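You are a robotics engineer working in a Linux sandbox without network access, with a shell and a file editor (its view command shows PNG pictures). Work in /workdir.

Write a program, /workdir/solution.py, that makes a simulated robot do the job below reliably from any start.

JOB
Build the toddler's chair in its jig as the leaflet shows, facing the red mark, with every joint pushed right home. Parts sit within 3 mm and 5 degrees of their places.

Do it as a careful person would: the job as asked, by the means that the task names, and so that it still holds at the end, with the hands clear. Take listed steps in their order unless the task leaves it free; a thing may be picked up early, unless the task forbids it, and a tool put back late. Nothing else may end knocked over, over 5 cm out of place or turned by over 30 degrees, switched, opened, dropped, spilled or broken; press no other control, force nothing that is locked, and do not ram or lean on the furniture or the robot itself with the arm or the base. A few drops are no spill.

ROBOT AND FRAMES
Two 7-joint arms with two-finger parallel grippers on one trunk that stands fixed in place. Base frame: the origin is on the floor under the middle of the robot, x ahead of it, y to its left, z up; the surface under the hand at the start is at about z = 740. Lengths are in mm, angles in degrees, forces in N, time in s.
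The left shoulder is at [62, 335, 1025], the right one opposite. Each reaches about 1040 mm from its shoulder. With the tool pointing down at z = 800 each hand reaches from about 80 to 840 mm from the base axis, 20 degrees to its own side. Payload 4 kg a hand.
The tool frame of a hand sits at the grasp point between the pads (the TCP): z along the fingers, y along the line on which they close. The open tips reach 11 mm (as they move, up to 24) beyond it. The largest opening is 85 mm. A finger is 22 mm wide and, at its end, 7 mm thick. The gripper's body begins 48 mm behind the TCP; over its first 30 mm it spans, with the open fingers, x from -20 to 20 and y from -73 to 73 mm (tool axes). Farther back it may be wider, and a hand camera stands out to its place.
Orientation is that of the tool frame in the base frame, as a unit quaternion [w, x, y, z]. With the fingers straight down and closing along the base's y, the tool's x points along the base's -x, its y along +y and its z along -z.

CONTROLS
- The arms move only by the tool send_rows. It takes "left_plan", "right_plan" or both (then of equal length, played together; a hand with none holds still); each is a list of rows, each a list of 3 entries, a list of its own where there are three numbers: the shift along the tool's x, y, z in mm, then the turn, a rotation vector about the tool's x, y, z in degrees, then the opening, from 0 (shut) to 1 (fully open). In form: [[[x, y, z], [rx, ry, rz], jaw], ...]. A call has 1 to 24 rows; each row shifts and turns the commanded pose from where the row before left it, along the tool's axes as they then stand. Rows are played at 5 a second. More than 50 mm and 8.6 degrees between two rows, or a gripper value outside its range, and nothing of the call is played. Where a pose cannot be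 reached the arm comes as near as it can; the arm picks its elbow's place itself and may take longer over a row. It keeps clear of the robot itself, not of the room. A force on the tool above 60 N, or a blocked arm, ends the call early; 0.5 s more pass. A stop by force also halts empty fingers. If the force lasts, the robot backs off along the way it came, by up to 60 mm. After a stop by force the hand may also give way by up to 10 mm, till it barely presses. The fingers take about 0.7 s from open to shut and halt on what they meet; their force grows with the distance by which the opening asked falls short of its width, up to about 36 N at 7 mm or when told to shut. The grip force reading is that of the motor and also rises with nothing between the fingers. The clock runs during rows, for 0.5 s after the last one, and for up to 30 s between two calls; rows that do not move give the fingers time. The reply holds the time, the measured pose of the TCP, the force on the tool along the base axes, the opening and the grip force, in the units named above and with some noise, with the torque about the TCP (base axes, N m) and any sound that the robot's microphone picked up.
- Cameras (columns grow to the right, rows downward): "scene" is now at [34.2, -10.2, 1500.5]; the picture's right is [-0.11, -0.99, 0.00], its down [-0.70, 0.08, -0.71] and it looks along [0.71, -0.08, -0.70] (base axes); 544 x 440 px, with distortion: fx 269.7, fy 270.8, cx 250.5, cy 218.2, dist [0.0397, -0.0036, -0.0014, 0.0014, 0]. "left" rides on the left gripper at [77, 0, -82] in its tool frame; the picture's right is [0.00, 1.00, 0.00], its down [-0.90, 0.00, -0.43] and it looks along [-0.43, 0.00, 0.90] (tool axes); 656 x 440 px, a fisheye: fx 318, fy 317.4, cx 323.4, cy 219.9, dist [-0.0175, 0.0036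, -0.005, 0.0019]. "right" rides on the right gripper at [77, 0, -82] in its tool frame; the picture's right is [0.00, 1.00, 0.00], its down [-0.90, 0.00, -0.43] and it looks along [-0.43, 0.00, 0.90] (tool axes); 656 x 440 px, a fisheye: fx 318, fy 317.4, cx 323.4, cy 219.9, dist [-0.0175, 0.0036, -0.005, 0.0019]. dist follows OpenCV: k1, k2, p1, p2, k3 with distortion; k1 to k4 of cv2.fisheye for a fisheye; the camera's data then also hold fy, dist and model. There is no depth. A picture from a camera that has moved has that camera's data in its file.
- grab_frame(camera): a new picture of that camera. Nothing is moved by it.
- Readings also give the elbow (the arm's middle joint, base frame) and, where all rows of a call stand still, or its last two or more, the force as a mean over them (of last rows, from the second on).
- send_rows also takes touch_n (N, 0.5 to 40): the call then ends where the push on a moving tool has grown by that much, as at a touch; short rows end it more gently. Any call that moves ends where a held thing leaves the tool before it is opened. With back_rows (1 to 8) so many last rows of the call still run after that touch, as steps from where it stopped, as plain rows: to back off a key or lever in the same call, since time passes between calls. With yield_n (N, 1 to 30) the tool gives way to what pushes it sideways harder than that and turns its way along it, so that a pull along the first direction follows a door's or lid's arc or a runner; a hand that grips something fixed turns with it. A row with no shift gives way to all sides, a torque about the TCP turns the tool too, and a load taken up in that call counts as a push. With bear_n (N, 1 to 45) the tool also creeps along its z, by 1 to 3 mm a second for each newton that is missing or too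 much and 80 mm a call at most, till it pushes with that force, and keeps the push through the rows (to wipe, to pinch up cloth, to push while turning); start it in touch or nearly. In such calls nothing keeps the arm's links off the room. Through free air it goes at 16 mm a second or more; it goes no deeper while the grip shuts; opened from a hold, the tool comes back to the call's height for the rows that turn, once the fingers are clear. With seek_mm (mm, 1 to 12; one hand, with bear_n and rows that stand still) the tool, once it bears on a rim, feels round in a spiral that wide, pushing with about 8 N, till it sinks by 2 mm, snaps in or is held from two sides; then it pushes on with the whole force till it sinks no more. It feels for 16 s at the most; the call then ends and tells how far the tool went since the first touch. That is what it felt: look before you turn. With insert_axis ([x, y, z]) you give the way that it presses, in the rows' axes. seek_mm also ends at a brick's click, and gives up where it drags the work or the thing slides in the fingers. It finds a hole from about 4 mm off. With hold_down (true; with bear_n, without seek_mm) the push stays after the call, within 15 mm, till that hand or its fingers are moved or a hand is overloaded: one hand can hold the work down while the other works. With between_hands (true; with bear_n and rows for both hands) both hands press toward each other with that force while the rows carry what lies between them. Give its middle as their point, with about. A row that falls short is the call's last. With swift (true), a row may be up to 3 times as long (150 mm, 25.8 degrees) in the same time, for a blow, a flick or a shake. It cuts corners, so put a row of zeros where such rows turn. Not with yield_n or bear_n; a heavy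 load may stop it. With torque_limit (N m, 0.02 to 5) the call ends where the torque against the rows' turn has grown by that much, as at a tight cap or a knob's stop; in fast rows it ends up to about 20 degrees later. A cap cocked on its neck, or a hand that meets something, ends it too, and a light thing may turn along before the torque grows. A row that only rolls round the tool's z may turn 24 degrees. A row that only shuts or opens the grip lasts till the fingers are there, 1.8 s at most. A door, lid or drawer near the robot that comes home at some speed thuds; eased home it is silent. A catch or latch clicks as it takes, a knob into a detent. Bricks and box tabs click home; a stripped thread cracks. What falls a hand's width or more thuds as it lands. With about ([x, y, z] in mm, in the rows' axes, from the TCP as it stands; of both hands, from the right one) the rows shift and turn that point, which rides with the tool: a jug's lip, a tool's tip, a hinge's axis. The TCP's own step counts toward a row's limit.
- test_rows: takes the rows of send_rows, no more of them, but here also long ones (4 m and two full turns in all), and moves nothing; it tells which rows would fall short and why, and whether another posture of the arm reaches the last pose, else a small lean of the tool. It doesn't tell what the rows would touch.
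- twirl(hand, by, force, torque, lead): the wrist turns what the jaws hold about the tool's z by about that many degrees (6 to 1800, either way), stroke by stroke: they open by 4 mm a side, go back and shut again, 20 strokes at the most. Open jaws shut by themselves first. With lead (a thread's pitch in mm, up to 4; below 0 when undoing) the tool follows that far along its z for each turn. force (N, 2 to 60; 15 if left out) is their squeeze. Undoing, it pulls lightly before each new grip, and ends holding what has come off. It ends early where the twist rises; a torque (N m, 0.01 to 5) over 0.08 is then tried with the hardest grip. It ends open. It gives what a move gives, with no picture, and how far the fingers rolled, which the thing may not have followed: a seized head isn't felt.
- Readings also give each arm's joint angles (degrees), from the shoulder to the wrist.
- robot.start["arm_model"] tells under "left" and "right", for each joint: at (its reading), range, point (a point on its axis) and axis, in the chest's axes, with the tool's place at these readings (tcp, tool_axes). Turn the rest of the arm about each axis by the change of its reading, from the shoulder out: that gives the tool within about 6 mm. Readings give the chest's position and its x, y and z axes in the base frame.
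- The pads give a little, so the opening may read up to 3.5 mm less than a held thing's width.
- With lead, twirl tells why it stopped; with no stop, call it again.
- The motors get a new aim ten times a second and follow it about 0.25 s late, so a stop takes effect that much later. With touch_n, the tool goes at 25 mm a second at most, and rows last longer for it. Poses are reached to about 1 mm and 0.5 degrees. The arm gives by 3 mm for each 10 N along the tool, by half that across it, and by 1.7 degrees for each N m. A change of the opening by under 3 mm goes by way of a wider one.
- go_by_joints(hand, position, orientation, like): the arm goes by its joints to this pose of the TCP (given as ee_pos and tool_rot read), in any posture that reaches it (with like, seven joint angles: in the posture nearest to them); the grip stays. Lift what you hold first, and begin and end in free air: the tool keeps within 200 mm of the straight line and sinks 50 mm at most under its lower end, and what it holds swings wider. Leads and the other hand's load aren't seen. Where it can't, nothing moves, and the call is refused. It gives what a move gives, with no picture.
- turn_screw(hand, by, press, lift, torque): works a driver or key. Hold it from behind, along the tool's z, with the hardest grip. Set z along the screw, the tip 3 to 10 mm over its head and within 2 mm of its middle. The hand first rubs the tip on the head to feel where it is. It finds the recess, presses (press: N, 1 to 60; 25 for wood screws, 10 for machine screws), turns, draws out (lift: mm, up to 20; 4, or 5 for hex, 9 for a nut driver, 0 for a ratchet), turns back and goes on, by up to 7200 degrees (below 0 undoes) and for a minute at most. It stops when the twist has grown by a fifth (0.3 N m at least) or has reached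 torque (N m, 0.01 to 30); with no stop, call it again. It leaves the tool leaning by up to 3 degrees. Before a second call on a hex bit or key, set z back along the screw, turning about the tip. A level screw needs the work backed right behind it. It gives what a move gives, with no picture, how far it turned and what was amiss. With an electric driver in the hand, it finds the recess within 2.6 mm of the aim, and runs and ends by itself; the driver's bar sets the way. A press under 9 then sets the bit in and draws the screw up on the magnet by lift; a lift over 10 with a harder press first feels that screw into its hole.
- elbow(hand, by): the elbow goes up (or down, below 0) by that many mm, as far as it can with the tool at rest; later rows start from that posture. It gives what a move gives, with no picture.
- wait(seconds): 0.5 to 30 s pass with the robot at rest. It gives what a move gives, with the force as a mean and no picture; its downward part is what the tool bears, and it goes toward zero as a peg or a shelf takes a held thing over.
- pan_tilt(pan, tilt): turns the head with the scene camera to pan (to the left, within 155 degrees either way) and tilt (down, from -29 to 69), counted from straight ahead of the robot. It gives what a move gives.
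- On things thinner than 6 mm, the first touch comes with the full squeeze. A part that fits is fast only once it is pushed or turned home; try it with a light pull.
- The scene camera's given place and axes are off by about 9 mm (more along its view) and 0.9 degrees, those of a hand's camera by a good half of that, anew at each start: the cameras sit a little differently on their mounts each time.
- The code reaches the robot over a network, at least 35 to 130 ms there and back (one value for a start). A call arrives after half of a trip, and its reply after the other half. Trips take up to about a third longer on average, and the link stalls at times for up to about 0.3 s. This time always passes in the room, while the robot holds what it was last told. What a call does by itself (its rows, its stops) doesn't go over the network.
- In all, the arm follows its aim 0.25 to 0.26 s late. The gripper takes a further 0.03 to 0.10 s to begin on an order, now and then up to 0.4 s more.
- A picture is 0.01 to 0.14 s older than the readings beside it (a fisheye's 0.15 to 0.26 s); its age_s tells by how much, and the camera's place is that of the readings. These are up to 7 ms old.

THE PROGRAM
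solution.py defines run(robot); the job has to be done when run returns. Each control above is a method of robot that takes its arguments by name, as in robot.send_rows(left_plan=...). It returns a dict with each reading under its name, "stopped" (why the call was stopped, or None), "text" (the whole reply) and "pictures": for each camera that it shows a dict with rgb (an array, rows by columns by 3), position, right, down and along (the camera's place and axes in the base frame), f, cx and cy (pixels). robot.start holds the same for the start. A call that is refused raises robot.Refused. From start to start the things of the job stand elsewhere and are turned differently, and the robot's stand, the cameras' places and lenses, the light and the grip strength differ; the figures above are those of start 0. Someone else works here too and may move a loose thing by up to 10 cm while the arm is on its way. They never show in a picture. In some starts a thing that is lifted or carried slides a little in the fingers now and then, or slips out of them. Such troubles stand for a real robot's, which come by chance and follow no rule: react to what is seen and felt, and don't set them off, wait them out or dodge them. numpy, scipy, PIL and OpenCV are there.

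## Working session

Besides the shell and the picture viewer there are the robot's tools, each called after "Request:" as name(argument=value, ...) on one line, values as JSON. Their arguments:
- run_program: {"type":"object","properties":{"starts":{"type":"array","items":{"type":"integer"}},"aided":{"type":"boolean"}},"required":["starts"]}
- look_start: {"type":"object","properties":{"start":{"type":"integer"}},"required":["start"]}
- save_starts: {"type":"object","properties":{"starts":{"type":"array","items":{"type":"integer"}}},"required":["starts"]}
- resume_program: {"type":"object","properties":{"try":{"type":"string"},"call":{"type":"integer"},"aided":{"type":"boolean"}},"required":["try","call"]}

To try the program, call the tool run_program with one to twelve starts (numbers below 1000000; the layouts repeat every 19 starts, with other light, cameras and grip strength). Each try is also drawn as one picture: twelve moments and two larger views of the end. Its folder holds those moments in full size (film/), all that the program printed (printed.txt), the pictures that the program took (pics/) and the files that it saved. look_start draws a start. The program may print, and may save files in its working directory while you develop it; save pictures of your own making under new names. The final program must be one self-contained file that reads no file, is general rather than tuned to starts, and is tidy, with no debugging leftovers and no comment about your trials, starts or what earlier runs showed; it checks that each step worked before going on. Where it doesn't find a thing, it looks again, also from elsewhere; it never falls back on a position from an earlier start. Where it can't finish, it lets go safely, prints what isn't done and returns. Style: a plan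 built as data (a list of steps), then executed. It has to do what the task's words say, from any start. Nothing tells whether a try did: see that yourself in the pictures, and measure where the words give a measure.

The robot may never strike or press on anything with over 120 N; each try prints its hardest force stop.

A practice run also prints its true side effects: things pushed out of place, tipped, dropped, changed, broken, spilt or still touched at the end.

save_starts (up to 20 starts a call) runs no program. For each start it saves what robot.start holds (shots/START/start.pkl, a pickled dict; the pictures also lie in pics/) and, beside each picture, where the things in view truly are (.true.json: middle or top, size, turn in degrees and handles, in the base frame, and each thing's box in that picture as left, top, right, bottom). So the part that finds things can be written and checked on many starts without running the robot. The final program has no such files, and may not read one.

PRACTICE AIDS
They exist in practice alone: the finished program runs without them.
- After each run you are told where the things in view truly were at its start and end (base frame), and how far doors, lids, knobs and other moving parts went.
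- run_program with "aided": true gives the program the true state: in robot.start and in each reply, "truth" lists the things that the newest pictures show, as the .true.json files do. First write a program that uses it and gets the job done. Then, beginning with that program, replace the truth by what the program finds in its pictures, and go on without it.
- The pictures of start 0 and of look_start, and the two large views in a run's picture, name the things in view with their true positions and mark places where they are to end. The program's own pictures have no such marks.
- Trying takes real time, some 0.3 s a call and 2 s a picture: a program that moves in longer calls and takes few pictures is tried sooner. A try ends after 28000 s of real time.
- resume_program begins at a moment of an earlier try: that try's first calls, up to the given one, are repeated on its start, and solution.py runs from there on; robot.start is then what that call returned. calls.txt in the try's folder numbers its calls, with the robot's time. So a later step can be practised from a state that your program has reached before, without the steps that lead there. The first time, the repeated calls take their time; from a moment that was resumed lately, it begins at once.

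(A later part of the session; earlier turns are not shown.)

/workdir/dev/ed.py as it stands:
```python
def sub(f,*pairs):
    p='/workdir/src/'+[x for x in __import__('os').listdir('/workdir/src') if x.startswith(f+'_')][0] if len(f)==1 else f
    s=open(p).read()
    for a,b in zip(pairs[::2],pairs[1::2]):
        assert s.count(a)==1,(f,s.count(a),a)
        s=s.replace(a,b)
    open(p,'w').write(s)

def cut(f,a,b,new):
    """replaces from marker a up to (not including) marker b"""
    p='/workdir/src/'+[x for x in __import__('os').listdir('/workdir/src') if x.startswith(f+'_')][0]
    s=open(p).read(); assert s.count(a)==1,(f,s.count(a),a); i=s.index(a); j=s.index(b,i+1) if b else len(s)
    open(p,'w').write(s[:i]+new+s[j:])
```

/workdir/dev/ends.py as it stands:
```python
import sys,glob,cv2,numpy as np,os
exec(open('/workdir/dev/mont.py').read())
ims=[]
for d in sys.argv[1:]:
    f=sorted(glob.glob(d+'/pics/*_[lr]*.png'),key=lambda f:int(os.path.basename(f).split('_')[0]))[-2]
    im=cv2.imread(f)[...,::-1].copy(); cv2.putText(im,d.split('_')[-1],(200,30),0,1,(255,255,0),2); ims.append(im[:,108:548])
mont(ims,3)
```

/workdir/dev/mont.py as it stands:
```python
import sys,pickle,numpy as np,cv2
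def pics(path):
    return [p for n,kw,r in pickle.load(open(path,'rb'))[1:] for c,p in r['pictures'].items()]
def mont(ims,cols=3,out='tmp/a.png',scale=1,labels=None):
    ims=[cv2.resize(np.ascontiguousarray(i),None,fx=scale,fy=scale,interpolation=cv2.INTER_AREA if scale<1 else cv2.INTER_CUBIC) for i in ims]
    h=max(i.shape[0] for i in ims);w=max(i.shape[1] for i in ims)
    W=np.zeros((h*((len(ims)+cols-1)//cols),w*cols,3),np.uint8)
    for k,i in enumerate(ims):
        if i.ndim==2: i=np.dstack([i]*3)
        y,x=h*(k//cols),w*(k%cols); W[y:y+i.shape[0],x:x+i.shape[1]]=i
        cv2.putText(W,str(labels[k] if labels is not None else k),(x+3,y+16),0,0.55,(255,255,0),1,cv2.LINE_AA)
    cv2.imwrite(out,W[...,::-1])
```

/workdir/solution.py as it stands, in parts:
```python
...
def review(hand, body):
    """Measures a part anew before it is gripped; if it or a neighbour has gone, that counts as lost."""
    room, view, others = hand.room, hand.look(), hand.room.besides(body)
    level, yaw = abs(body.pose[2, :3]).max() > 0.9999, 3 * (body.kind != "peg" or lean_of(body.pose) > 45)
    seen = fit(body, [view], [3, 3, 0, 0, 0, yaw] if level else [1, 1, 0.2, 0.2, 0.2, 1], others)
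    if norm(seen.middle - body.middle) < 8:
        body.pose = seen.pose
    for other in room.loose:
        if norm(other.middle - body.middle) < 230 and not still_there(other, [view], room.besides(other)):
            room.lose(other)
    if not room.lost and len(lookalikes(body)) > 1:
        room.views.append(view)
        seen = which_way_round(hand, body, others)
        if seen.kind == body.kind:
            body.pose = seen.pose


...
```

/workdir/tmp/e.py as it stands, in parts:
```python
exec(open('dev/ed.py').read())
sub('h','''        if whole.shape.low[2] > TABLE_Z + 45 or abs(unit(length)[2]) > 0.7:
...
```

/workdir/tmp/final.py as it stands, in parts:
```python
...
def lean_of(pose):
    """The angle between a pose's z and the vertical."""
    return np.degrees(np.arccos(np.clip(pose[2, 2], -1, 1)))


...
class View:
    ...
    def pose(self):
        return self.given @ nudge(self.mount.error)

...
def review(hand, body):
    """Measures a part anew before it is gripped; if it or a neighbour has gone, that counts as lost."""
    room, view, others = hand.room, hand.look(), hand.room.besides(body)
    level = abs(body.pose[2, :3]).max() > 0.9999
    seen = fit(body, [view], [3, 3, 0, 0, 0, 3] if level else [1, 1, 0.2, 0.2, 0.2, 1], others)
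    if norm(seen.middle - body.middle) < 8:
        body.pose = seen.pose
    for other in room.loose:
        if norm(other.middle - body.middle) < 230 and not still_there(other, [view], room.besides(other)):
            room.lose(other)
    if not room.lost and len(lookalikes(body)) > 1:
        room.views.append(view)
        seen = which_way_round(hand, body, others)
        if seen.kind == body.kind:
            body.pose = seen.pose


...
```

```bash
cd /workdir; export OMP_NUM_THREADS=1; python dev/final.py | grep -v shadow; diff solution.py tmp/final_v2.py; python -m pyflakes solution.py 2>&1 | head; awk 'length>120' solution.py | head; grep -n "seen" runs/043_start114/notes.txt | tail -5
```

```text
unused globals set()
2744 lines 132664 bytes
12d11
< import copy
317c316
<     "leaflet": Shape([apply(shift(z=1.4) @ turn(y=29.5), box((0, 2), 211, (0, 305)))], 6),
---
>     "leaflet": Shape([apply(shift(z=1.4) @ turn(y=25), box((0, 2), 210, (0, 297)))], 6),
376,381d374
< def tone_of(rgb, floor):
<     """Brightness and two hues, as logarithms; a lower floor brings out dark places, and their grain too."""
<     red, green, blue = cv2.split(np.log(cv2.GaussianBlur(rgb.astype(np.float32), (0, 0), 0.7) + floor))
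<     return np.dstack([0.45 * red + 0.85 * green + 0.2 * blue, red - blue, 1.5 * (red - green)])
< 
< 
416,427c409,410
<         self.tone = tone_of(self.rgb, 60)
< 
<     @functools.cached_property
<     def for_pegs(self):
<         """The same view with its shadows brought out, and with only the pegs' redder wood counting as wood."""
<         view, (over_green, over_blue) = copy.copy(self), self.tint()
<         view.tone = tone_of(self.rgb, 15)
<         view.wood = self.wood * (1 - self.red) * np.clip((2.1 * over_green - over_blue) / 0.1 + 0.5, 0, 1)
<         return view
< 
<     def suited_to(self, kind):
<         return self.for_pegs if kind == "peg" else self
---
>         red, green, blue = cv2.split(np.log(cv2.GaussianBlur(self.rgb.astype(np.float32), (0, 0), 0.7) + 60))
>         self.tone = np.dstack([0.45 * red + 0.85 * green + 0.2 * blue, red - blue, 1.5 * (red - green)])
472,477c455
<         self.blot_out(clear, self.blockers)
<         return cv2.erode(clear, np.ones((9, 9)))
< 
<     def blot_out(self, mask, bodies):
<         """Sets a mask to zero where the picture shows the bodies."""
<         for piece in pieces_of(bodies):
---
>         for piece in pieces_of(self.blockers):
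480c458,459
<                 cv2.fillConvexPoly(mask, cv2.convexHull(pixels.astype(np.int32)), 0)
---
>                 cv2.fillConvexPoly(clear, cv2.convexHull(pixels.astype(np.int32)), 0)
>         return cv2.erode(clear, np.ones((9, 9)))
519c498
<         self.view, self.pose, self.contour = view.suited_to(body.kind), body.pose, contour[use]
---
>         self.view, self.pose, self.contour = view, body.pose, contour[use]
833,834d811
<                 if kind == "leaflet":
<                     body = settle(body, views, [8, 60, 0, 0, 0, 3], found, tries=600)
895,898d871
< def leaflets_in(bodies):
<     return [body for body in bodies if body.kind == "leaflet"]
< 
< 
900c873
<     """The edges in several views that no known body explains and that a part of one kind may have."""
---
>     """The edges in several views that no known body explains."""
902,906c875,877
<     def __init__(self, kind, views, known):
<         self.kind, self.known, self.fields, self.strokes = kind, known, {}, {}
<         self.views = [view.suited_to(kind) for view in views]
<         self.longest = 70 if kind == "peg" else 260
<         for view in self.views:
---
>     def __init__(self, views, known):
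>         self.views, self.known, self.fields, self.strokes = views, known, {}, {}
>         for view in views:
908,910d878
<             if kind == "peg":
<                 # The wood that the leaflet pictures is of a peg's size.
<                 view.blot_out(fresh, leaflets_in(known))
931c899
<         return ends[overlap & in_reach & (length < self.longest) & (abs(planes @ own.T) < 0.99)]
---
>         return ends[overlap & in_reach & (length < 260) & (abs(planes @ own.T) < 0.99)]
949,951c917,919
<     def guesses(self, count, tries=900):
<         """Places for the part in any attitude, each with one of its long edges on such a line; the best first."""
<         shape, chance, axis = SHAPES[self.kind], np.random.default_rng(3), UP if self.kind in SQUARE else np.eye(3)[0]
---
>     def guesses(self, kind, count, tries=900):
>         """Places for a part in any attitude, each with one of its long edges on such a line; the best first."""
>         shape, chance, axis = SHAPES[kind], np.random.default_rng(3), UP if kind in SQUARE else np.eye(3)[0]
967c935
<                 found.append((merits.max(), part(self.kind, pose)))
---
>                 found.append((merits.max(), part(kind, pose)))
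978,983d945
< def hovers(body, others):
<     """Whether a body is too far from the table and from all the others to rest on anything."""
<     points = apply(body.pose, probes_of(body.shape))
<     return gap_to(points, others, points[:, 2].min() - TABLE_Z) > body.shape.radius / 2.5
< 
< 
987,993c949,951
<     skin = apply(seen.pose, seen.shape.skin)
<     wooden = mean_colour(skin, [view.suited_to(seen.kind) for view in views], "wood", known) > 0.3
<     has_room = not any(seen.overlaps(other, 0.05 + leniency / 10) for other in known)
<     if wooden and has_room and seen.kind == body.kind and not hovers(seen, known):
<         # Before the leaflet's print, more edges fit by chance.
<         chance = 0.55 if gap_to(skin, leaflets_in(known)) < 35 else 0.45 - 0.03 * leniency
<         return seen, evidence(seen, views, known, chance)
---
>     wooden = mean_colour(apply(seen.pose, seen.shape.skin), views, "wood", known) > 0.3
>     if wooden and seen.kind == body.kind and not any(seen.overlaps(other, 0.05 + leniency / 10) for other in known):
>         return seen, evidence(seen, views, known, 0.45 - 0.03 * leniency)
1005c963
<         options += map(track, Clues(lost.kind, views, known).guesses(8 + len(views)))
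---
>         options += map(track, Clues(views, known).guesses(lost.kind, 8 + len(views)))
2085,2087d2042
<         if body.kind == "leaflet":
<             # It is too light for a touch to be felt, so it is taken to lean nearer than it does.
<             body.pose = body.pose @ turn(y=-4.5)
python3.13: No module named pyflakes
98:[491] seen [ 0.3 -0.7 -0.  -0.   0.   3.4] [0.58, 131.54]
99:[491] TROUBLE right post: the parts do not lie as they were last seen 
101:[494] seen [ 0.4  0.4 -0.  -0.   0.  -3.4] [0.56, 143.0]
102:[494] TROUBLE right post: the parts do not lie as they were last seen 
104:[497] seen [-0.2 -0.  -0.  -0.   0.   0.6] [0.58, 131.59]
```

```bash
cd /workdir; export OMP_NUM_THREADS=1; python - <<'E'
exec(open('dev/ed.py').read())
sub('i','''    level, yaw = abs(body.pose[2, :3]).max() > 0.9999, 3 * (body.kind != "peg" or lean_of(body.pose) > 45)
''','''    level = abs(body.pose[2, :3]).max() > 0.9999
    yaw = 0 if body.kind in ("peg", "post") and lean_of(body.pose) < 45 else 3
''')
E
python dev/final.py | grep -v shadow; cp solution.py tmp/final_v3.py; rm -rf tmp/src_v3; cp -r src tmp/src_v3; python -c "import solution"
```

```text
unused globals set()
2745 lines 132685 bytes
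```

Request:
run_program(starts=[130,131,132,133,134,135])

```text
start 130: the program ran to its end; ended at 1191 s after 606 calls; force stops 0; side effects: none; picture: runs/044_start130/film.png
truly, at the start (base frame, mm): slotted leg middle [465.0, -417.0, 805.0], turned 126.0 degrees; slotted leg middle [386.0, -283.0, 805.0], turned 119.0 degrees; slotted leg middle [380.0, -395.0, 805.0], turned -110.0 degrees; slotted leg middle [413.0, -525.0, 805.0], turned 44.0 degrees; plain rail middle [730.0, -514.0, 757.0], turned 2.0 degrees; plain rail middle [491.0, -279.0, 757.0], turned -123.0 degrees; pinned rail middle [797.0, -87.0, 765.0], turned -56.0 degrees; pinned rail middle [584.0, -247.0, 765.0], turned -95.0 degrees; seat board middle [392.0, 309.0, 748.0], turned -92.0 degrees; seat board middle [473.0, 314.0, 748.0], turned -92.0 degrees; seat board middle [593.0, 315.0, 748.0], turned -90.0 degrees; seat board middle [675.0, 317.0, 748.0], turned -87.0 degrees; square peg middle [567.0, -427.0, 793.0], turned -89.0 degrees; square peg middle [622.0, -425.0, 793.0], turned -89.0 degrees; grooved post middle [697.0, -423.0, 844.0], turned -89.0 degrees; grooved post middle [762.0, -422.0, 844.0], turned 91.0 degrees
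truly, at the end (base frame, mm): slotted leg middle [625.0, 100.0, 823.0], turned -180.0 degrees; slotted leg middle [625.0, -90.0, 823.0], turned 90.0 degrees; slotted leg middle [435.0, 100.0, 823.0], turned -90.0 degrees; slotted leg middle [435.0, -90.0, 823.0], turned 0.0 degrees; plain rail middle [435.0, 5.0, 871.0], turned -90.0 degrees; pinned rail middle [530.0, -90.0, 879.0], turned 0.0 degrees; pinned rail middle [530.0, 100.0, 879.0], turned 0.0 degrees; seat board middle [499.0, 5.0, 896.0], turned -90.0 degrees; seat board middle [625.0, 5.0, 896.0], turned -90.0 degrees; seat board middle [562.0, 5.0, 896.0], turned -90.0 degrees; seat board middle [435.0, 5.0, 896.0], turned -90.0 degrees; square peg middle [435.0, 100.0, 881.0], turned -1.0 degrees; square peg middle [435.0, -90.0, 881.0], turned 0.0 degrees; grooved post middle [625.0, 100.0, 956.0], turned -90.0 degrees; grooved post middle [625.0, -90.0, 956.0], turned 90.0 degrees; ladder slat middle [625.0, 5.0, 1019.0], turned -90.0 degrees
front middle board: the fingers did not get hold of the board
The chair is built.

start 131: the program ran to its end; ended at 1060 s after 571 calls; force stops 0; side effects: none; picture: runs/044_start131/film.png
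truly, at the start (base frame, mm): slotted leg middle [372.0, -192.0, 805.0], turned 61.0 degrees; slotted leg middle [479.0, -513.0, 805.0], turned -28.0 degrees; slotted leg middle [399.0, -315.0, 805.0], turned 148.0 degrees; slotted leg middle [402.0, -488.0, 805.0], turned 167.0 degrees; plain rail middle [486.0, -245.0, 757.0], turned -71.0 degrees; plain rail middle [737.0, -114.0, 757.0], turned -160.0 degrees; pinned rail middle [569.0, -268.0, 765.0], turned -101.0 degrees; pinned rail middle [631.0, -275.0, 765.0], turned -90.0 degrees; seat board middle [410.0, 332.0, 748.0], turned -89.0 degrees; seat board middle [493.0, 305.0, 748.0], turned -90.0 degrees; seat board middle [587.0, 325.0, 748.0], turned 92.0 degrees; seat board middle [673.0, 302.0, 748.0], turned -89.0 degrees; square peg middle [576.0, -506.0, 793.0], turned -62.0 degrees; square peg middle [624.0, -479.0, 793.0], turned -62.0 degrees; grooved post middle [690.0, -444.0, 844.0], turned -62.0 degrees; grooved post middle [747.0, -413.0, 844.0], turned 118.0 degrees
truly, at the end (base frame, mm): slotted leg middle [625.0, -90.0, 823.0], turned 90.0 degrees; slotted leg middle [435.0, -90.0, 823.0], turned 0.0 degrees; slotted leg middle [435.0, 100.0, 823.0], turned -90.0 degrees; slotted leg middle [625.0, 100.0, 823.0], turned 180.0 degrees; plain rail middle [435.0, 5.0, 871.0], turned -90.0 degrees; pinned rail middle [530.0, -90.0, 879.0], turned 0.0 degrees; pinned rail middle [530.0, 100.0, 879.0], turned 0.0 degrees; seat board middle [625.0, 5.0, 896.0], turned -90.0 degrees; seat board middle [498.0, 6.0, 896.0], turned -90.0 degrees; seat board middle [562.0, 5.0, 896.0], turned 90.0 degrees; seat board middle [435.0, 5.0, 896.0], turned -90.0 degrees; square peg middle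 [435.0, 100.0, 881.0], turned 0.0 degrees; square peg middle [435.0, -90.0, 881.0], turned 0.0 degrees; grooved post middle [625.0, 100.0, 956.0], turned -90.0 degrees; grooved post middle [625.0, -90.0, 956.0], turned 90.0 degrees; ladder slat middle [626.0, 5.0, 980.0], turned -90.0 degrees
The chair is built.

start 132: the program ran to its end; ended at 1112 s after 565 calls; force stops 0; side effects: none; picture: runs/044_start132/film.png
truly, at the start (base frame, mm): slotted leg middle [406.0, -218.0, 805.0], turned 76.0 degrees; slotted leg middle [404.0, -283.0, 805.0], turned -151.0 degrees; slotted leg middle [403.0, -357.0, 805.0], turned -97.0 degrees; slotted leg middle [447.0, -428.0, 805.0], turned 2.0 degrees; plain rail middle [469.0, -286.0, 757.0], turned -81.0 degrees; plain rail middle [525.0, -252.0, 757.0], turned -94.0 degrees; pinned rail middle [588.0, -233.0, 765.0], turned -74.0 degrees; pinned rail middle [910.0, -251.0, 765.0], turned -161.0 degrees; seat board middle [389.0, 335.0, 748.0], turned -90.0 degrees; seat board middle [485.0, 290.0, 748.0], turned -86.0 degrees; seat board middle [585.0, 349.0, 748.0], turned -96.0 degrees; seat board middle [676.0, 285.0, 748.0], turned -90.0 degrees; square peg middle [531.0, -449.0, 793.0], turned -83.0 degrees; square peg middle [585.0, -442.0, 793.0], turned -83.0 degrees; grooved post middle [660.0, -434.0, 844.0], turned -83.0 degrees; grooved post middle [724.0, -426.0, 844.0], turned 97.0 degrees
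truly, at the end (base frame, mm): slotted leg middle [625.0, 100.0, 823.0], turned -180.0 degrees; slotted leg middle [435.0, 100.0, 823.0], turned -90.0 degrees; slotted leg middle [435.0, -90.0, 823.0], turned 0.0 degrees; slotted leg middle [625.0, -90.0, 823.0], turned 90.0 degrees; plain rail middle [435.0, 5.0, 871.0], turned -90.0 degrees; pinned rail middle [530.0, 100.0, 879.0], turned 0.0 degrees; pinned rail middle [530.0, -90.0, 879.0], turned -180.0 degrees; seat board middle [625.0, 5.0, 896.0], turned -90.0 degrees; seat board middle [499.0, 5.0, 896.0], turned -90.0 degrees; seat board middle [561.0, 5.0, 896.0], turned -90.0 degrees; seat board middle [435.0, 5.0, 896.0], turned -90.0 degrees; square peg middle [435.0, 100.0, 881.0], turned 0.0 degrees; square peg middle [435.0, -90.0, 881.0], turned 0.0 degrees; grooved post middle [625.0, 100.0, 956.0], turned -90.0 degrees; grooved post middle [625.0, -90.0, 956.0], turned 90.0 degrees; ladder slat middle [625.0, 5.0, 1019.0], turned -90.0 degrees
The chair is built.

start 133: the program ran to its end; ended at 1446 s after 701 calls; force stops 0; side effects: none; picture: runs/044_start133/film.png
truly, at the start (base frame, mm): slotted leg middle [433.0, -223.0, 805.0], turned -44.0 degrees; slotted leg middle [459.0, -314.0, 805.0], turned 180.0 degrees; slotted leg middle [461.0, -416.0, 805.0], turned -139.0 degrees; slotted leg middle [581.0, -570.0, 805.0], turned -89.0 degrees; plain rail middle [520.0, -289.0, 757.0], turned 91.0 degrees; plain rail middle [575.0, -325.0, 757.0], turned -93.0 degrees; pinned rail middle [856.0, -79.0, 765.0], turned 13.0 degrees; pinned rail middle [634.0, -318.0, 765.0], turned -100.0 degrees; seat board middle [454.0, 283.0, 748.0], turned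 -87.0 degrees; seat board middle [539.0, 269.0, 748.0], turned -90.0 degrees; seat board middle [623.0, 260.0, 748.0], turned -88.0 degrees; seat board middle [728.0, 226.0, 748.0], turned -90.0 degrees; square peg middle [595.0, -482.0, 793.0], turned -83.0 degrees; square peg middle [650.0, -476.0, 793.0], turned -83.0 degrees; grooved post middle [724.0, -466.0, 844.0], turned -83.0 degrees; grooved post middle [788.0, -458.0, 844.0], turned 97.0 degrees
truly, at the end (base frame, mm): slotted leg middle [485.0, 50.0, 823.0], turned -90.0 degrees; slotted leg middle [675.0, -140.0, 823.0], turned 90.0 degrees; slotted leg middle [675.0, 50.0, 823.0], turned 180.0 degrees; slotted leg middle [485.0, -140.0, 823.0], turned 0.0 degrees; plain rail middle [485.0, -45.0, 871.0], turned -90.0 degrees; pinned rail middle [580.0, -140.0, 879.0], turned 0.0 degrees; pinned rail middle [580.0, 50.0, 879.0], turned 0.0 degrees; seat board middle [675.0, -45.0, 896.0], turned -90.0 degrees; seat board middle [549.0, -45.0, 896.0], turned -90.0 degrees; seat board middle [611.0, -45.0, 896.0], turned -90.0 degrees; seat board middle [485.0, -45.0, 896.0], turned -90.0 degrees; square peg middle [486.0, 50.0, 881.0], turned 0.0 degrees; square peg middle [485.0, -140.0, 881.0], turned -1.0 degrees; grooved post middle [675.0, 50.0, 956.0], turned -90.0 degrees; grooved post middle [675.0, -140.0, 956.0], turned 90.0 degrees; ladder slat middle [675.0, -45.0, 941.0], turned -90.0 degrees
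right peg: the peg slipped out of the fingers
lowest slat: the slat slipped out of the fingers
lowest slat: stopped (right hand): the held thing left the tool; the commanded pose is now the measured one
middle slat: the parts do not lie as they were last seen
The chair is built.

start 134: the program ran to its end; ended at 1230 s after 621 calls; force stops 0; side effects: none; picture: runs/044_start134/film.png
truly, at the start (base frame, mm): slotted leg middle [411.0, -134.0, 805.0], turned -178.0 degrees; slotted leg middle [431.0, -271.0, 805.0], turned -76.0 degrees; slotted leg middle [543.0, -526.0, 805.0], turned 62.0 degrees; slotted leg middle [632.0, -267.0, 805.0], turned 6.0 degrees; plain rail middle [524.0, -274.0, 757.0], turned -91.0 degrees; plain rail middle [575.0, -246.0, 757.0], turned -95.0 degrees; pinned rail middle [432.0, -481.0, 765.0], turned 123.0 degrees; pinned rail middle [774.0, -27.0, 765.0], turned 75.0 degrees; seat board middle [470.0, 318.0, 748.0], turned -90.0 degrees; seat board middle [552.0, 284.0, 748.0], turned -92.0 degrees; seat board middle [643.0, 326.0, 748.0], turned -91.0 degrees; seat board middle [727.0, 354.0, 748.0], turned 86.0 degrees; square peg middle [564.0, -445.0, 793.0], turned -87.0 degrees; square peg middle [618.0, -442.0, 793.0], turned -87.0 degrees; grooved post middle [693.0, -439.0, 844.0], turned -87.0 degrees; grooved post middle [758.0, -436.0, 844.0], turned 93.0 degrees
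truly, at the end (base frame, mm): slotted leg middle [675.0, 100.0, 823.0], turned -180.0 degrees; slotted leg middle [485.0, 100.0, 823.0], turned -90.0 degrees; slotted leg middle [485.0, -90.0, 823.0], turned 0.0 degrees; slotted leg middle [675.0, -90.0, 823.0], turned 90.0 degrees; plain rail middle [485.0, 5.0, 871.0], turned -90.0 degrees; pinned rail middle [580.0, 100.0, 879.0], turned -180.0 degrees; pinned rail middle [580.0, -90.0, 879.0], turned 0.0 degrees; seat board middle [549.0, 5.0, 896.0], turned -90.0 degrees; seat board middle [675.0, 5.0, 896.0], turned -90.0 degrees; seat board middle [611.0, 5.0, 896.0], turned -90.0 degrees; seat board middle [485.0, 5.0, 896.0], turned 90.0 degrees; square peg middle [485.0, 100.0, 881.0], turned 0.0 degrees; square peg middle [485.0, -90.0, 881.0], turned 0.0 degrees; grooved post middle [675.0, 100.0, 956.0], turned -90.0 degrees; grooved post middle [675.0, -90.0, 956.0], turned 90.0 degrees; ladder slat middle [674.0, 5.0, 941.0], turned -90.0 degrees
lowest slat: the slat cannot be set in as the fingers hold it
The chair is built.

start 135: the program ran to its end; ended at 1228 s after 626 calls; force stops 0; side effects: none; picture: runs/044_start135/film.png
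truly, at the start (base frame, mm): slotted leg middle [359.0, -153.0, 805.0], turned -138.0 degrees; slotted leg middle [431.0, -200.0, 805.0], turned 171.0 degrees; slotted leg middle [472.0, -286.0, 805.0], turned -11.0 degrees; slotted leg middle [386.0, -332.0, 805.0], turned -98.0 degrees; plain rail middle [793.0, -119.0, 757.0], turned 172.0 degrees; plain rail middle [534.0, -275.0, 757.0], turned -94.0 degrees; pinned rail middle [584.0, -255.0, 765.0], turned -93.0 degrees; pinned rail middle [651.0, -283.0, 765.0], turned -83.0 degrees; seat board middle [390.0, 318.0, 748.0], turned -94.0 degrees; seat board middle [500.0, 286.0, 748.0], turned -91.0 degrees; seat board middle [596.0, 328.0, 748.0], turned -90.0 degrees; seat board middle [682.0, 314.0, 748.0], turned -91.0 degrees; square peg middle [485.0, -419.0, 793.0], turned -90.0 degrees; square peg middle [540.0, -419.0, 793.0], turned -90.0 degrees; grooved post middle [615.0, -419.0, 844.0], turned -90.0 degrees; grooved post middle [680.0, -418.0, 844.0], turned 90.0 degrees
truly, at the end (base frame, mm): slotted leg middle [625.0, 100.0, 823.0], turned 180.0 degrees; slotted leg middle [625.0, -90.0, 823.0], turned 90.0 degrees; slotted leg middle [435.0, -90.0, 823.0], turned 0.0 degrees; slotted leg middle [435.0, 100.0, 823.0], turned -90.0 degrees; plain rail middle [435.0, 5.0, 871.0], turned -90.0 degrees; pinned rail middle [531.0, -90.0, 879.0], turned 0.0 degrees; pinned rail middle [530.0, 100.0, 879.0], turned 0.0 degrees; seat board middle [625.0, 5.0, 896.0], turned -90.0 degrees; seat board middle [499.0, 5.0, 896.0], turned -90.0 degrees; seat board middle [562.0, 5.0, 896.0], turned -90.0 degrees; seat board middle [435.0, 5.0, 896.0], turned -90.0 degrees; square peg middle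 [435.0, 100.0, 881.0], turned 0.0 degrees; square peg middle [435.0, -90.0, 881.0], turned 0.0 degrees; grooved post middle [625.0, 100.0, 956.0], turned -90.0 degrees; grooved post middle [626.0, -90.0, 956.0], turned 90.0 degrees; ladder slat middle [625.0, 5.0, 980.0], turned -90.0 degrees
highest slat: the parts do not lie as they were last seen
putting the rack back: the parts do not lie as they were last seen
The chair is built.
```

```bash
cd /workdir; python dev/ends.py runs/044*; cat > dev/ends2.py <<'E'
exec(open('/workdir/dev/mont.py').read())
mont([cv2.imread(d+'/film.png')[600:,60:580,::-1] for d in sys.argv[1:]],3,out='tmp/b.png',scale=1.2,labels=[d[-8:] for d in sys.argv[1:]])
E
python dev/ends2.py runs/044*
```

```text
(no output)
```

View /workdir/tmp/a.png

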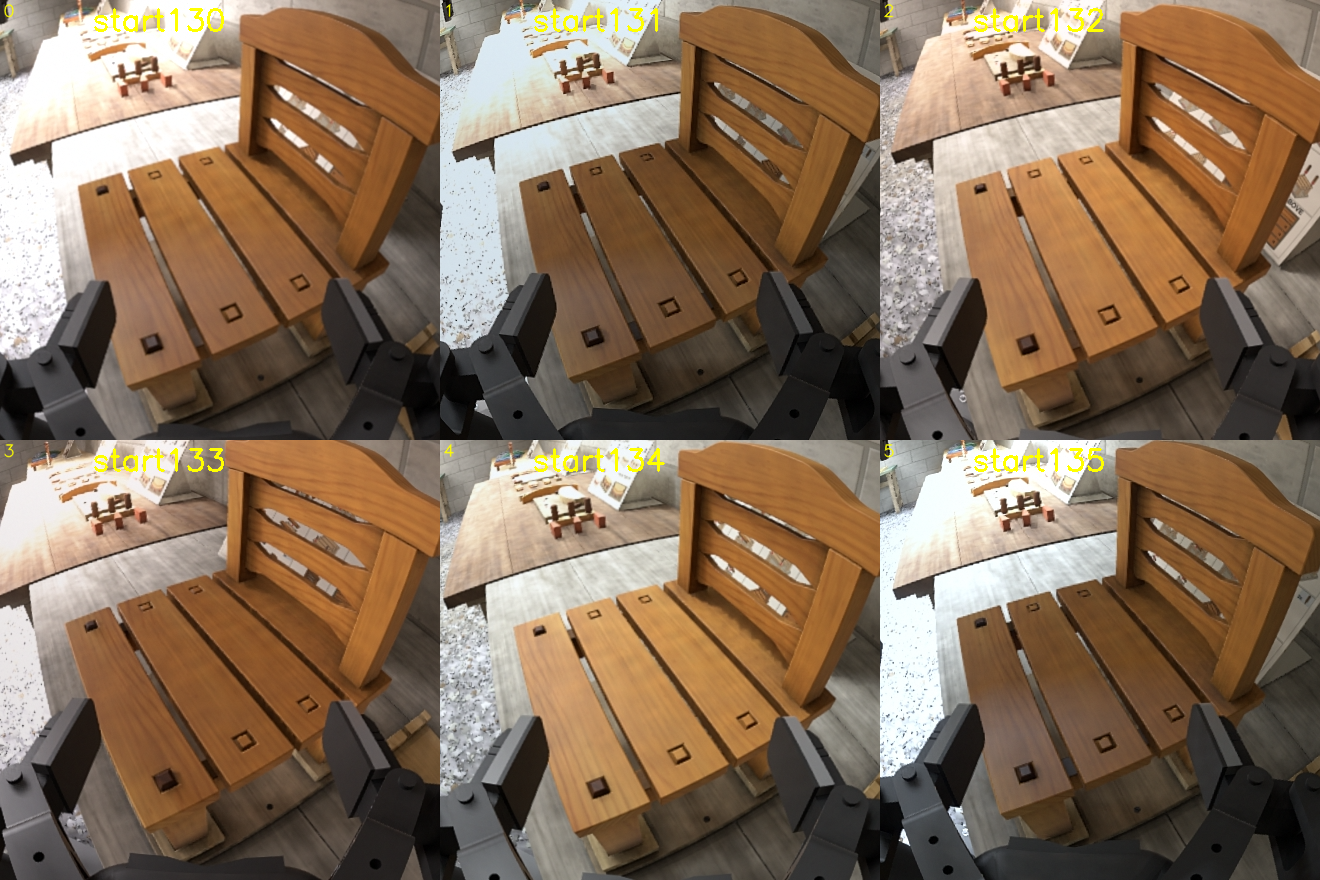

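View /workdir/tmp/b.png

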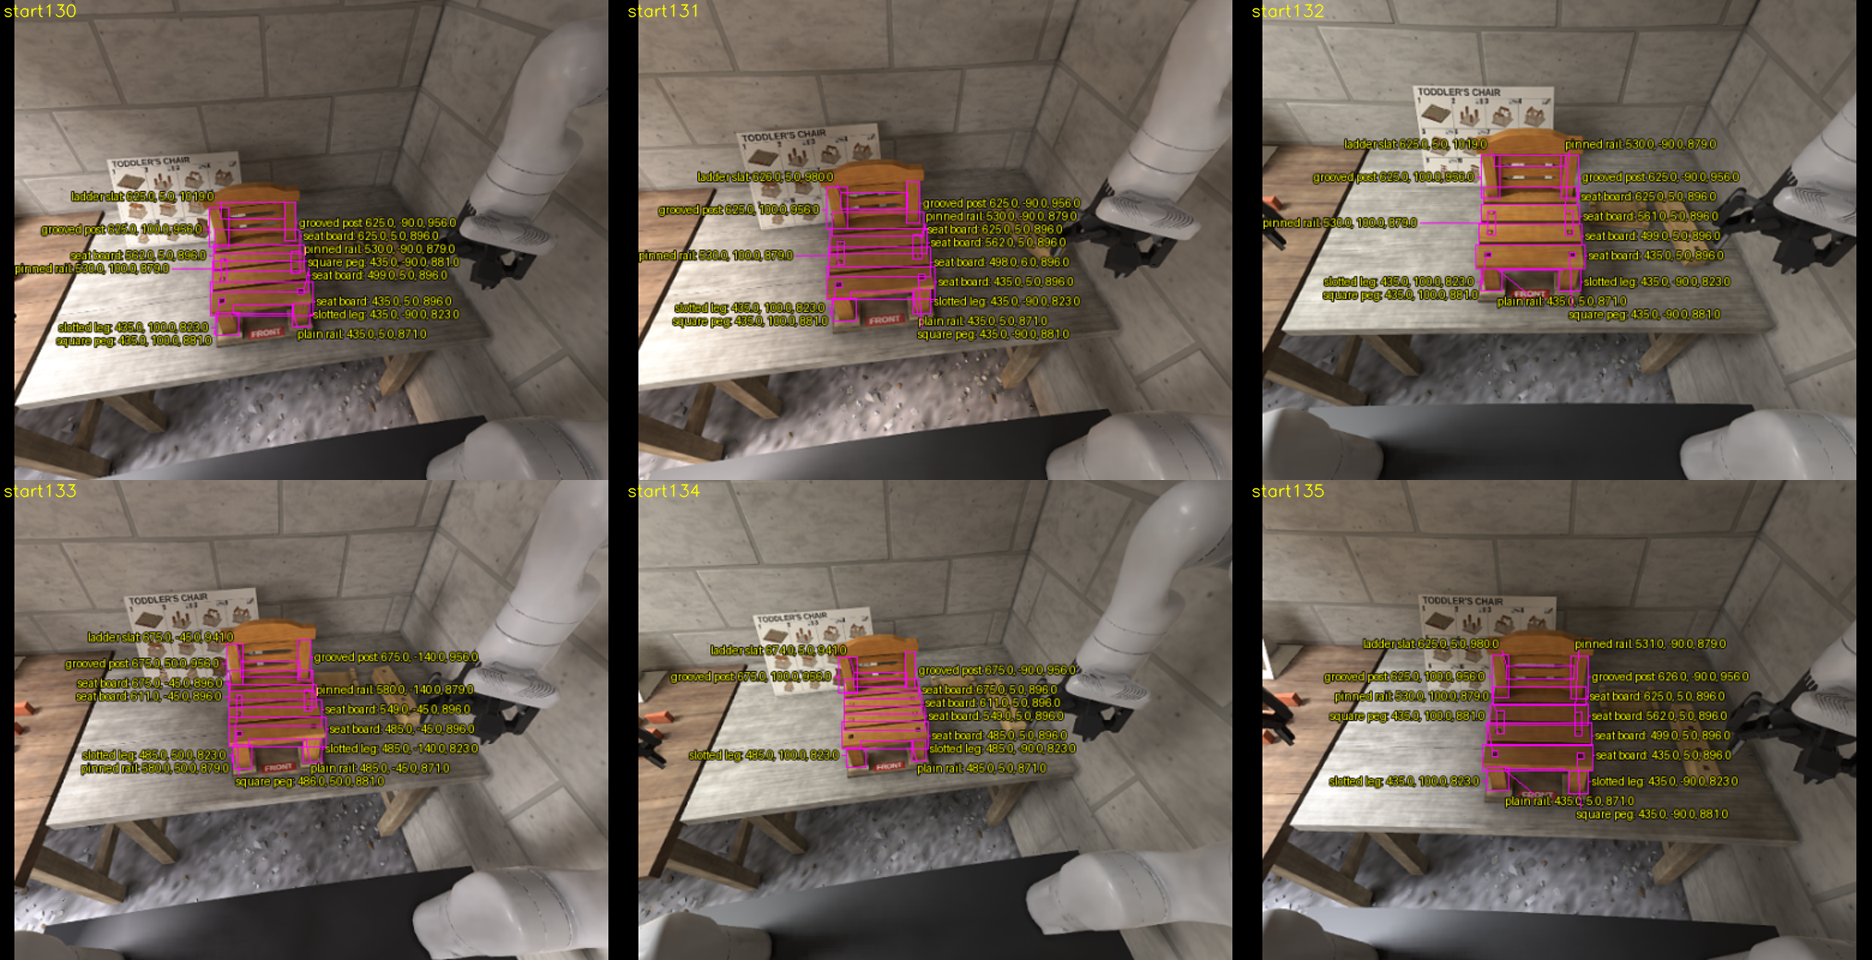

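```bash
cd /workdir; cmp solution.py tmp/final_v3.py && echo same; wc -l solution.py; ls runs | tail -5
```

```text
same
2745 solution.py
044_start131
044_start132
044_start133
044_start134
044_start135
```

Request:
run_program(starts=[136,137,138,139,140,141])

```text
start 136: the program ran to its end; ended at 2022 s after 887 calls; force stops 0; side effects: none; picture: runs/045_start136/film.png
truly, at the start (base frame, mm): slotted leg middle [454.0, -16.0, 805.0], turned -77.0 degrees; slotted leg middle [493.0, -186.0, 805.0], turned -53.0 degrees; slotted leg middle [739.0, -332.0, 805.0], turned 33.0 degrees; slotted leg middle [474.0, -286.0, 805.0], turned 132.0 degrees; plain rail middle [585.0, -267.0, 757.0], turned -109.0 degrees; plain rail middle [487.0, -414.0, 757.0], turned -83.0 degrees; pinned rail middle [669.0, -269.0, 765.0], turned 101.0 degrees; pinned rail middle [692.0, -531.0, 765.0], turned -1.0 degrees; seat board middle [479.0, 312.0, 748.0], turned -89.0 degrees; seat board middle [575.0, 316.0, 748.0], turned -94.0 degrees; seat board middle [679.0, 365.0, 748.0], turned 101.0 degrees; seat board middle [785.0, 374.0, 748.0], turned 91.0 degrees; square peg middle [595.0, -430.0, 793.0], turned -90.0 degrees; square peg middle [650.0, -430.0, 793.0], turned -90.0 degrees; grooved post middle [725.0, -430.0, 844.0], turned -90.0 degrees; grooved post middle [790.0, -430.0, 844.0], turned 90.0 degrees
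truly, at the end (base frame, mm): slotted leg middle [725.0, 100.0, 823.0], turned -180.0 degrees; slotted leg middle [535.0, 100.0, 823.0], turned -90.0 degrees; slotted leg middle [725.0, -90.0, 823.0], turned 90.0 degrees; slotted leg middle [535.0, -90.0, 823.0], turned 0.0 degrees; plain rail middle [535.0, 5.0, 871.0], turned -90.0 degrees; pinned rail middle [630.0, -90.0, 879.0], turned 0.0 degrees; pinned rail middle [630.0, 100.0, 879.0], turned 0.0 degrees; seat board middle [599.0, 5.0, 896.0], turned -90.0 degrees; seat board middle [661.0, 5.0, 896.0], turned -90.0 degrees; seat board middle [725.0, 6.0, 896.0], turned 90.0 degrees; seat board middle [536.0, 5.0, 896.0], turned 90.0 degrees; square peg middle [535.0, 100.0, 881.0], turned 0.0 degrees; square peg middle [536.0, -90.0, 881.0], turned 0.0 degrees; grooved post middle [725.0, 100.0, 956.0], turned -90.0 degrees; grooved post middle [725.0, -90.0, 956.0], turned 90.0 degrees; ladder slat middle [725.0, 5.0, 1019.0], turned -90.0 degrees
front rail: the plain rail slipped out of the fingers
left rail: the pinned rail slipped out of the fingers
left rail: stopped (right hand): the held thing left the tool; the commanded pose is now the measured one
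rear middle board: the board slipped out of the fingers
rear middle board: a board is nowhere to be seen
rear middle board: a board is nowhere to be seen
rear middle board: a board is nowhere to be seen
The chair is built.

start 137: the program ran to its end; ended at 1680 s after 740 calls; force stops 0; side effects: none; picture: runs/045_start137/film.png
truly, at the start (base frame, mm): slotted leg middle [472.0, -213.0, 805.0], turned -150.0 degrees; slotted leg middle [442.0, -323.0, 805.0], turned -137.0 degrees; slotted leg middle [658.0, -539.0, 805.0], turned -168.0 degrees; slotted leg middle [454.0, -491.0, 805.0], turned 134.0 degrees; plain rail middle [376.0, -263.0, 757.0], turned 80.0 degrees; plain rail middle [563.0, -292.0, 757.0], turned 98.0 degrees; pinned rail middle [735.0, 12.0, 765.0], turned 111.0 degrees; pinned rail middle [654.0, -278.0, 765.0], turned -95.0 degrees; seat board middle [384.0, 297.0, 748.0], turned -91.0 degrees; seat board middle [467.0, 308.0, 748.0], turned -90.0 degrees; seat board middle [580.0, 351.0, 748.0], turned 85.0 degrees; seat board middle [676.0, 336.0, 748.0], turned -92.0 degrees; square peg middle [539.0, -451.0, 793.0], turned -87.0 degrees; square peg middle [594.0, -448.0, 793.0], turned -87.0 degrees; grooved post middle [669.0, -444.0, 844.0], turned -87.0 degrees; grooved post middle [734.0, -441.0, 844.0], turned 93.0 degrees
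truly, at the end (base frame, mm): slotted leg middle [625.0, -90.0, 823.0], turned 90.0 degrees; slotted leg middle [435.0, 100.0, 823.0], turned -90.0 degrees; slotted leg middle [435.0, -90.0, 823.0], turned 0.0 degrees; slotted leg middle [625.0, 100.0, 823.0], turned -180.0 degrees; plain rail middle [435.0, 5.0, 871.0], turned 90.0 degrees; pinned rail middle [530.0, -90.0, 879.0], turned 180.0 degrees; pinned rail middle [530.0, 100.0, 879.0], turned 0.0 degrees; seat board middle [435.0, 5.0, 896.0], turned -90.0 degrees; seat board middle [625.0, 5.0, 896.0], turned -90.0 degrees; seat board middle [561.0, 5.0, 896.0], turned 90.0 degrees; seat board middle [498.0, 5.0, 896.0], turned -90.0 degrees; square peg middle [435.0, 101.0, 881.0], turned 0.0 degrees; square peg middle [435.0, -90.0, 881.0], turned 0.0 degrees; grooved post middle [625.0, 100.0, 956.0], turned -90.0 degrees; grooved post middle [625.0, -90.0, 956.0], turned 90.0 degrees; ladder slat middle [625.0, 5.0, 941.0], turned -90.0 degrees
front rail: the plain rail slipped out of the fingers
front rail: the fingers did not get hold of the plain rail
rear middle board: the board slipped out of the fingers
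The chair is built.

start 138: the program ran to its end; ended at 1292 s after 641 calls; force stops 0; side effects: none; picture: runs/045_start138/film.png
truly, at the start (base frame, mm): slotted leg middle [407.0, -149.0, 805.0], turned 77.0 degrees; slotted leg middle [620.0, -438.0, 805.0], turned -13.0 degrees; slotted leg middle [434.0, -424.0, 805.0], turned -176.0 degrees; slotted leg middle [412.0, -250.0, 805.0], turned -107.0 degrees; plain rail middle [468.0, -195.0, 757.0], turned -89.0 degrees; plain rail middle [542.0, -167.0, 757.0], turned -81.0 degrees; pinned rail middle [622.0, -139.0, 765.0], turned 83.0 degrees; pinned rail middle [745.0, 197.0, 765.0], turned 68.0 degrees; seat board middle [382.0, 388.0, 748.0], turned -92.0 degrees; seat board middle [460.0, 391.0, 748.0], turned -90.0 degrees; seat board middle [566.0, 428.0, 748.0], turned -83.0 degrees; seat board middle [680.0, 437.0, 748.0], turned -91.0 degrees; square peg middle [507.0, -334.0, 793.0], turned -93.0 degrees; square peg middle [562.0, -337.0, 793.0], turned -93.0 degrees; grooved post middle [637.0, -340.0, 844.0], turned -93.0 degrees; grooved post middle [702.0, -343.0, 844.0], turned 87.0 degrees
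truly, at the end (base frame, mm): slotted leg middle [625.0, 200.0, 823.0], turned -180.0 degrees; slotted leg middle [435.0, 10.0, 823.0], turned 0.0 degrees; slotted leg middle [625.0, 10.0, 823.0], turned 90.0 degrees; slotted leg middle [435.0, 200.0, 823.0], turned -90.0 degrees; plain rail middle [435.0, 105.0, 871.0], turned -90.0 degrees; pinned rail middle [530.0, 10.0, 879.0], turned 180.0 degrees; pinned rail middle [530.0, 200.0, 879.0], turned 0.0 degrees; seat board middle [435.0, 105.0, 896.0], turned -90.0 degrees; seat board middle [625.0, 105.0, 896.0], turned -90.0 degrees; seat board middle [562.0, 105.0, 896.0], turned -90.0 degrees; seat board middle [498.0, 105.0, 896.0], turned -90.0 degrees; square peg middle [435.0, 200.0, 881.0], turned 0.0 degrees; square peg middle [435.0, 10.0, 881.0], turned 0.0 degrees; grooved post middle [625.0, 200.0, 956.0], turned -90.0 degrees; grooved post middle [625.0, 10.0, 956.0], turned 90.0 degrees; ladder slat middle [625.0, 105.0, 941.0], turned -90.0 degrees
middle slat: the parts do not lie as they were last seen
The chair is built.

start 139: the program ran to its end; ended at 1326 s after 644 calls; force stops 0; side effects: none; picture: runs/045_start139/film.png
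truly, at the start (base frame, mm): slotted leg middle [410.0, -168.0, 805.0], turned -150.0 degrees; slotted leg middle [679.0, -263.0, 805.0], turned 159.0 degrees; slotted leg middle [749.0, -539.0, 805.0], turned -23.0 degrees; slotted leg middle [437.0, -285.0, 805.0], turned -114.0 degrees; plain rail middle [507.0, -290.0, 757.0], turned -88.0 degrees; plain rail middle [615.0, -303.0, 757.0], turned -97.0 degrees; pinned rail middle [774.0, 7.0, 765.0], turned 88.0 degrees; pinned rail middle [971.0, -329.0, 765.0], turned 44.0 degrees; seat board middle [459.0, 308.0, 748.0], turned -95.0 degrees; seat board middle [554.0, 255.0, 748.0], turned -89.0 degrees; seat board middle [638.0, 256.0, 748.0], turned -89.0 degrees; seat board middle [725.0, 236.0, 748.0], turned -90.0 degrees; square peg middle [480.0, -504.0, 793.0], turned -77.0 degrees; square peg middle [534.0, -492.0, 793.0], turned -77.0 degrees; grooved post middle [607.0, -474.0, 844.0], turned -77.0 degrees; grooved post middle [670.0, -460.0, 844.0], turned 103.0 degrees
truly, at the end (base frame, mm): slotted leg middle [675.0, -140.0, 823.0], turned 90.0 degrees; slotted leg middle [675.0, 50.0, 823.0], turned -180.0 degrees; slotted leg middle [485.0, -140.0, 823.0], turned 0.0 degrees; slotted leg middle [485.0, 50.0, 823.0], turned -90.0 degrees; plain rail middle [485.0, -45.0, 871.0], turned -90.0 degrees; pinned rail middle [580.0, 50.0, 879.0], turned 0.0 degrees; pinned rail middle [581.0, -140.0, 879.0], turned 0.0 degrees; seat board middle [675.0, -45.0, 896.0], turned -90.0 degrees; seat board middle [549.0, -45.0, 896.0], turned -90.0 degrees; seat board middle [611.0, -45.0, 896.0], turned -90.0 degrees; seat board middle [485.0, -45.0, 896.0], turned -90.0 degrees; square peg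 middle [485.0, 50.0, 881.0], turned 0.0 degrees; square peg middle [485.0, -140.0, 881.0], turned 0.0 degrees; grooved post middle [675.0, 51.0, 956.0], turned -90.0 degrees; grooved post middle [675.0, -140.0, 956.0], turned 90.0 degrees; ladder slat middle [675.0, -46.0, 941.0], turned -90.0 degrees
middle slat: the parts do not lie as they were last seen
The chair is built.

start 140: the program ran to its end; ended at 1478 s after 688 calls; force stops 0; side effects: none; picture: runs/045_start140/film.png
truly, at the start (base frame, mm): slotted leg middle [398.0, -139.0, 805.0], turned -29.0 degrees; slotted leg middle [361.0, 27.0, 805.0], turned -44.0 degrees; slotted leg middle [401.0, -226.0, 805.0], turned 28.0 degrees; slotted leg middle [458.0, -432.0, 805.0], turned -56.0 degrees; plain rail middle [459.0, -173.0, 757.0], turned -87.0 degrees; plain rail middle [572.0, -178.0, 757.0], turned -94.0 degrees; pinned rail middle [615.0, -185.0, 765.0], turned 86.0 degrees; pinned rail middle [851.0, -88.0, 765.0], turned -88.0 degrees; seat board middle [390.0, 403.0, 748.0], turned -92.0 degrees; seat board middle [507.0, 469.0, 748.0], turned -89.0 degrees; seat board middle [585.0, 395.0, 748.0], turned -89.0 degrees; seat board middle [669.0, 384.0, 748.0], turned -90.0 degrees; square peg middle [495.0, -330.0, 793.0], turned -90.0 degrees; square peg middle [550.0, -330.0, 793.0], turned -90.0 degrees; grooved post middle [625.0, -330.0, 844.0], turned -90.0 degrees; grooved post middle [690.0, -330.0, 844.0], turned 90.0 degrees
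truly, at the end (base frame, mm): slotted leg middle [625.0, 10.0, 823.0], turned 90.0 degrees; slotted leg middle [625.0, 200.0, 823.0], turned -180.0 degrees; slotted leg middle [435.0, 10.0, 823.0], turned 0.0 degrees; slotted leg middle [435.0, 200.0, 823.0], turned -90.0 degrees; plain rail middle [435.0, 105.0, 871.0], turned -90.0 degrees; pinned rail middle [530.0, 200.0, 879.0], turned -180.0 degrees; pinned rail middle [530.0, 10.0, 879.0], turned 0.0 degrees; seat board middle [498.0, 105.0, 896.0], turned -90.0 degrees; seat board middle [435.0, 105.0, 896.0], turned -90.0 degrees; seat board middle [625.0, 105.0, 896.0], turned -90.0 degrees; seat board middle [562.0, 105.0, 896.0], turned -90.0 degrees; square peg middle [435.0, 200.0, 881.0], turned -1.0 degrees; square peg middle [435.0, 10.0, 881.0], turned 0.0 degrees; grooved post middle [625.0, 200.0, 956.0], turned -90.0 degrees; grooved post middle [625.0, 10.0, 956.0], turned 90.0 degrees; ladder slat middle [625.0, 105.0, 1019.0], turned -90.0 degrees
front middle board: the board slipped out of the fingers
back board: the board slipped out of the fingers
top rail: the top rail slipped out of the fingers
top rail: the top rail slipped out of the fingers
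top rail: stopped (left hand): the held thing left the tool; the commanded pose is now the measured one
The chair is built.

start 141: the program ran to its end; ended at 1207 s after 601 calls; force stops 0; side effects: none; picture: runs/045_start141/film.png
truly, at the start (base frame, mm): slotted leg middle [404.0, -158.0, 805.0], turned -49.0 degrees; slotted leg middle [392.0, -226.0, 805.0], turned 155.0 degrees; slotted leg middle [405.0, -412.0, 805.0], turned -121.0 degrees; slotted leg middle [415.0, -541.0, 805.0], turned -131.0 degrees; plain rail middle [533.0, -267.0, 757.0], turned 34.0 degrees; plain rail middle [729.0, -516.0, 757.0], turned 6.0 degrees; pinned rail middle [794.0, -64.0, 765.0], turned -32.0 degrees; pinned rail middle [854.0, -266.0, 765.0], turned -53.0 degrees; seat board middle [405.0, 342.0, 748.0], turned -89.0 degrees; seat board middle [493.0, 294.0, 748.0], turned -97.0 degrees; seat board middle [595.0, 335.0, 748.0], turned -91.0 degrees; seat board middle [673.0, 305.0, 748.0], turned -89.0 degrees; square peg middle [490.0, -426.0, 793.0], turned -84.0 degrees; square peg middle [545.0, -420.0, 793.0], turned -84.0 degrees; grooved post middle [620.0, -413.0, 844.0], turned -84.0 degrees; grooved post middle [684.0, -407.0, 844.0], turned 96.0 degrees
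truly, at the end (base frame, mm): slotted leg middle [625.0, -90.0, 823.0], turned 90.0 degrees; slotted leg middle [625.0, 100.0, 823.0], turned -180.0 degrees; slotted leg middle [435.0, 100.0, 823.0], turned -90.0 degrees; slotted leg middle [435.0, -90.0, 823.0], turned 0.0 degrees; plain rail middle [436.0, 5.0, 871.0], turned 90.0 degrees; pinned rail middle [530.0, 100.0, 879.0], turned 0.0 degrees; pinned rail middle [530.0, -90.0, 879.0], turned 0.0 degrees; seat board middle [499.0, 5.0, 896.0], turned -90.0 degrees; seat board middle [562.0, 5.0, 896.0], turned -90.0 degrees; seat board middle [436.0, 5.0, 896.0], turned -90.0 degrees; seat board middle [625.0, 5.0, 896.0], turned -90.0 degrees; square peg middle [436.0, 100.0, 881.0], turned 0.0 degrees; square peg middle [435.0, -90.0, 881.0], turned 0.0 degrees; grooved post middle [625.0, 100.0, 956.0], turned -90.0 degrees; grooved post middle [625.0, -90.0, 956.0], turned 90.0 degrees; ladder slat middle [625.0, 5.0, 1019.0], turned -90.0 degrees
right rail: the pinned rail slipped out of the fingers
The chair is built.
```

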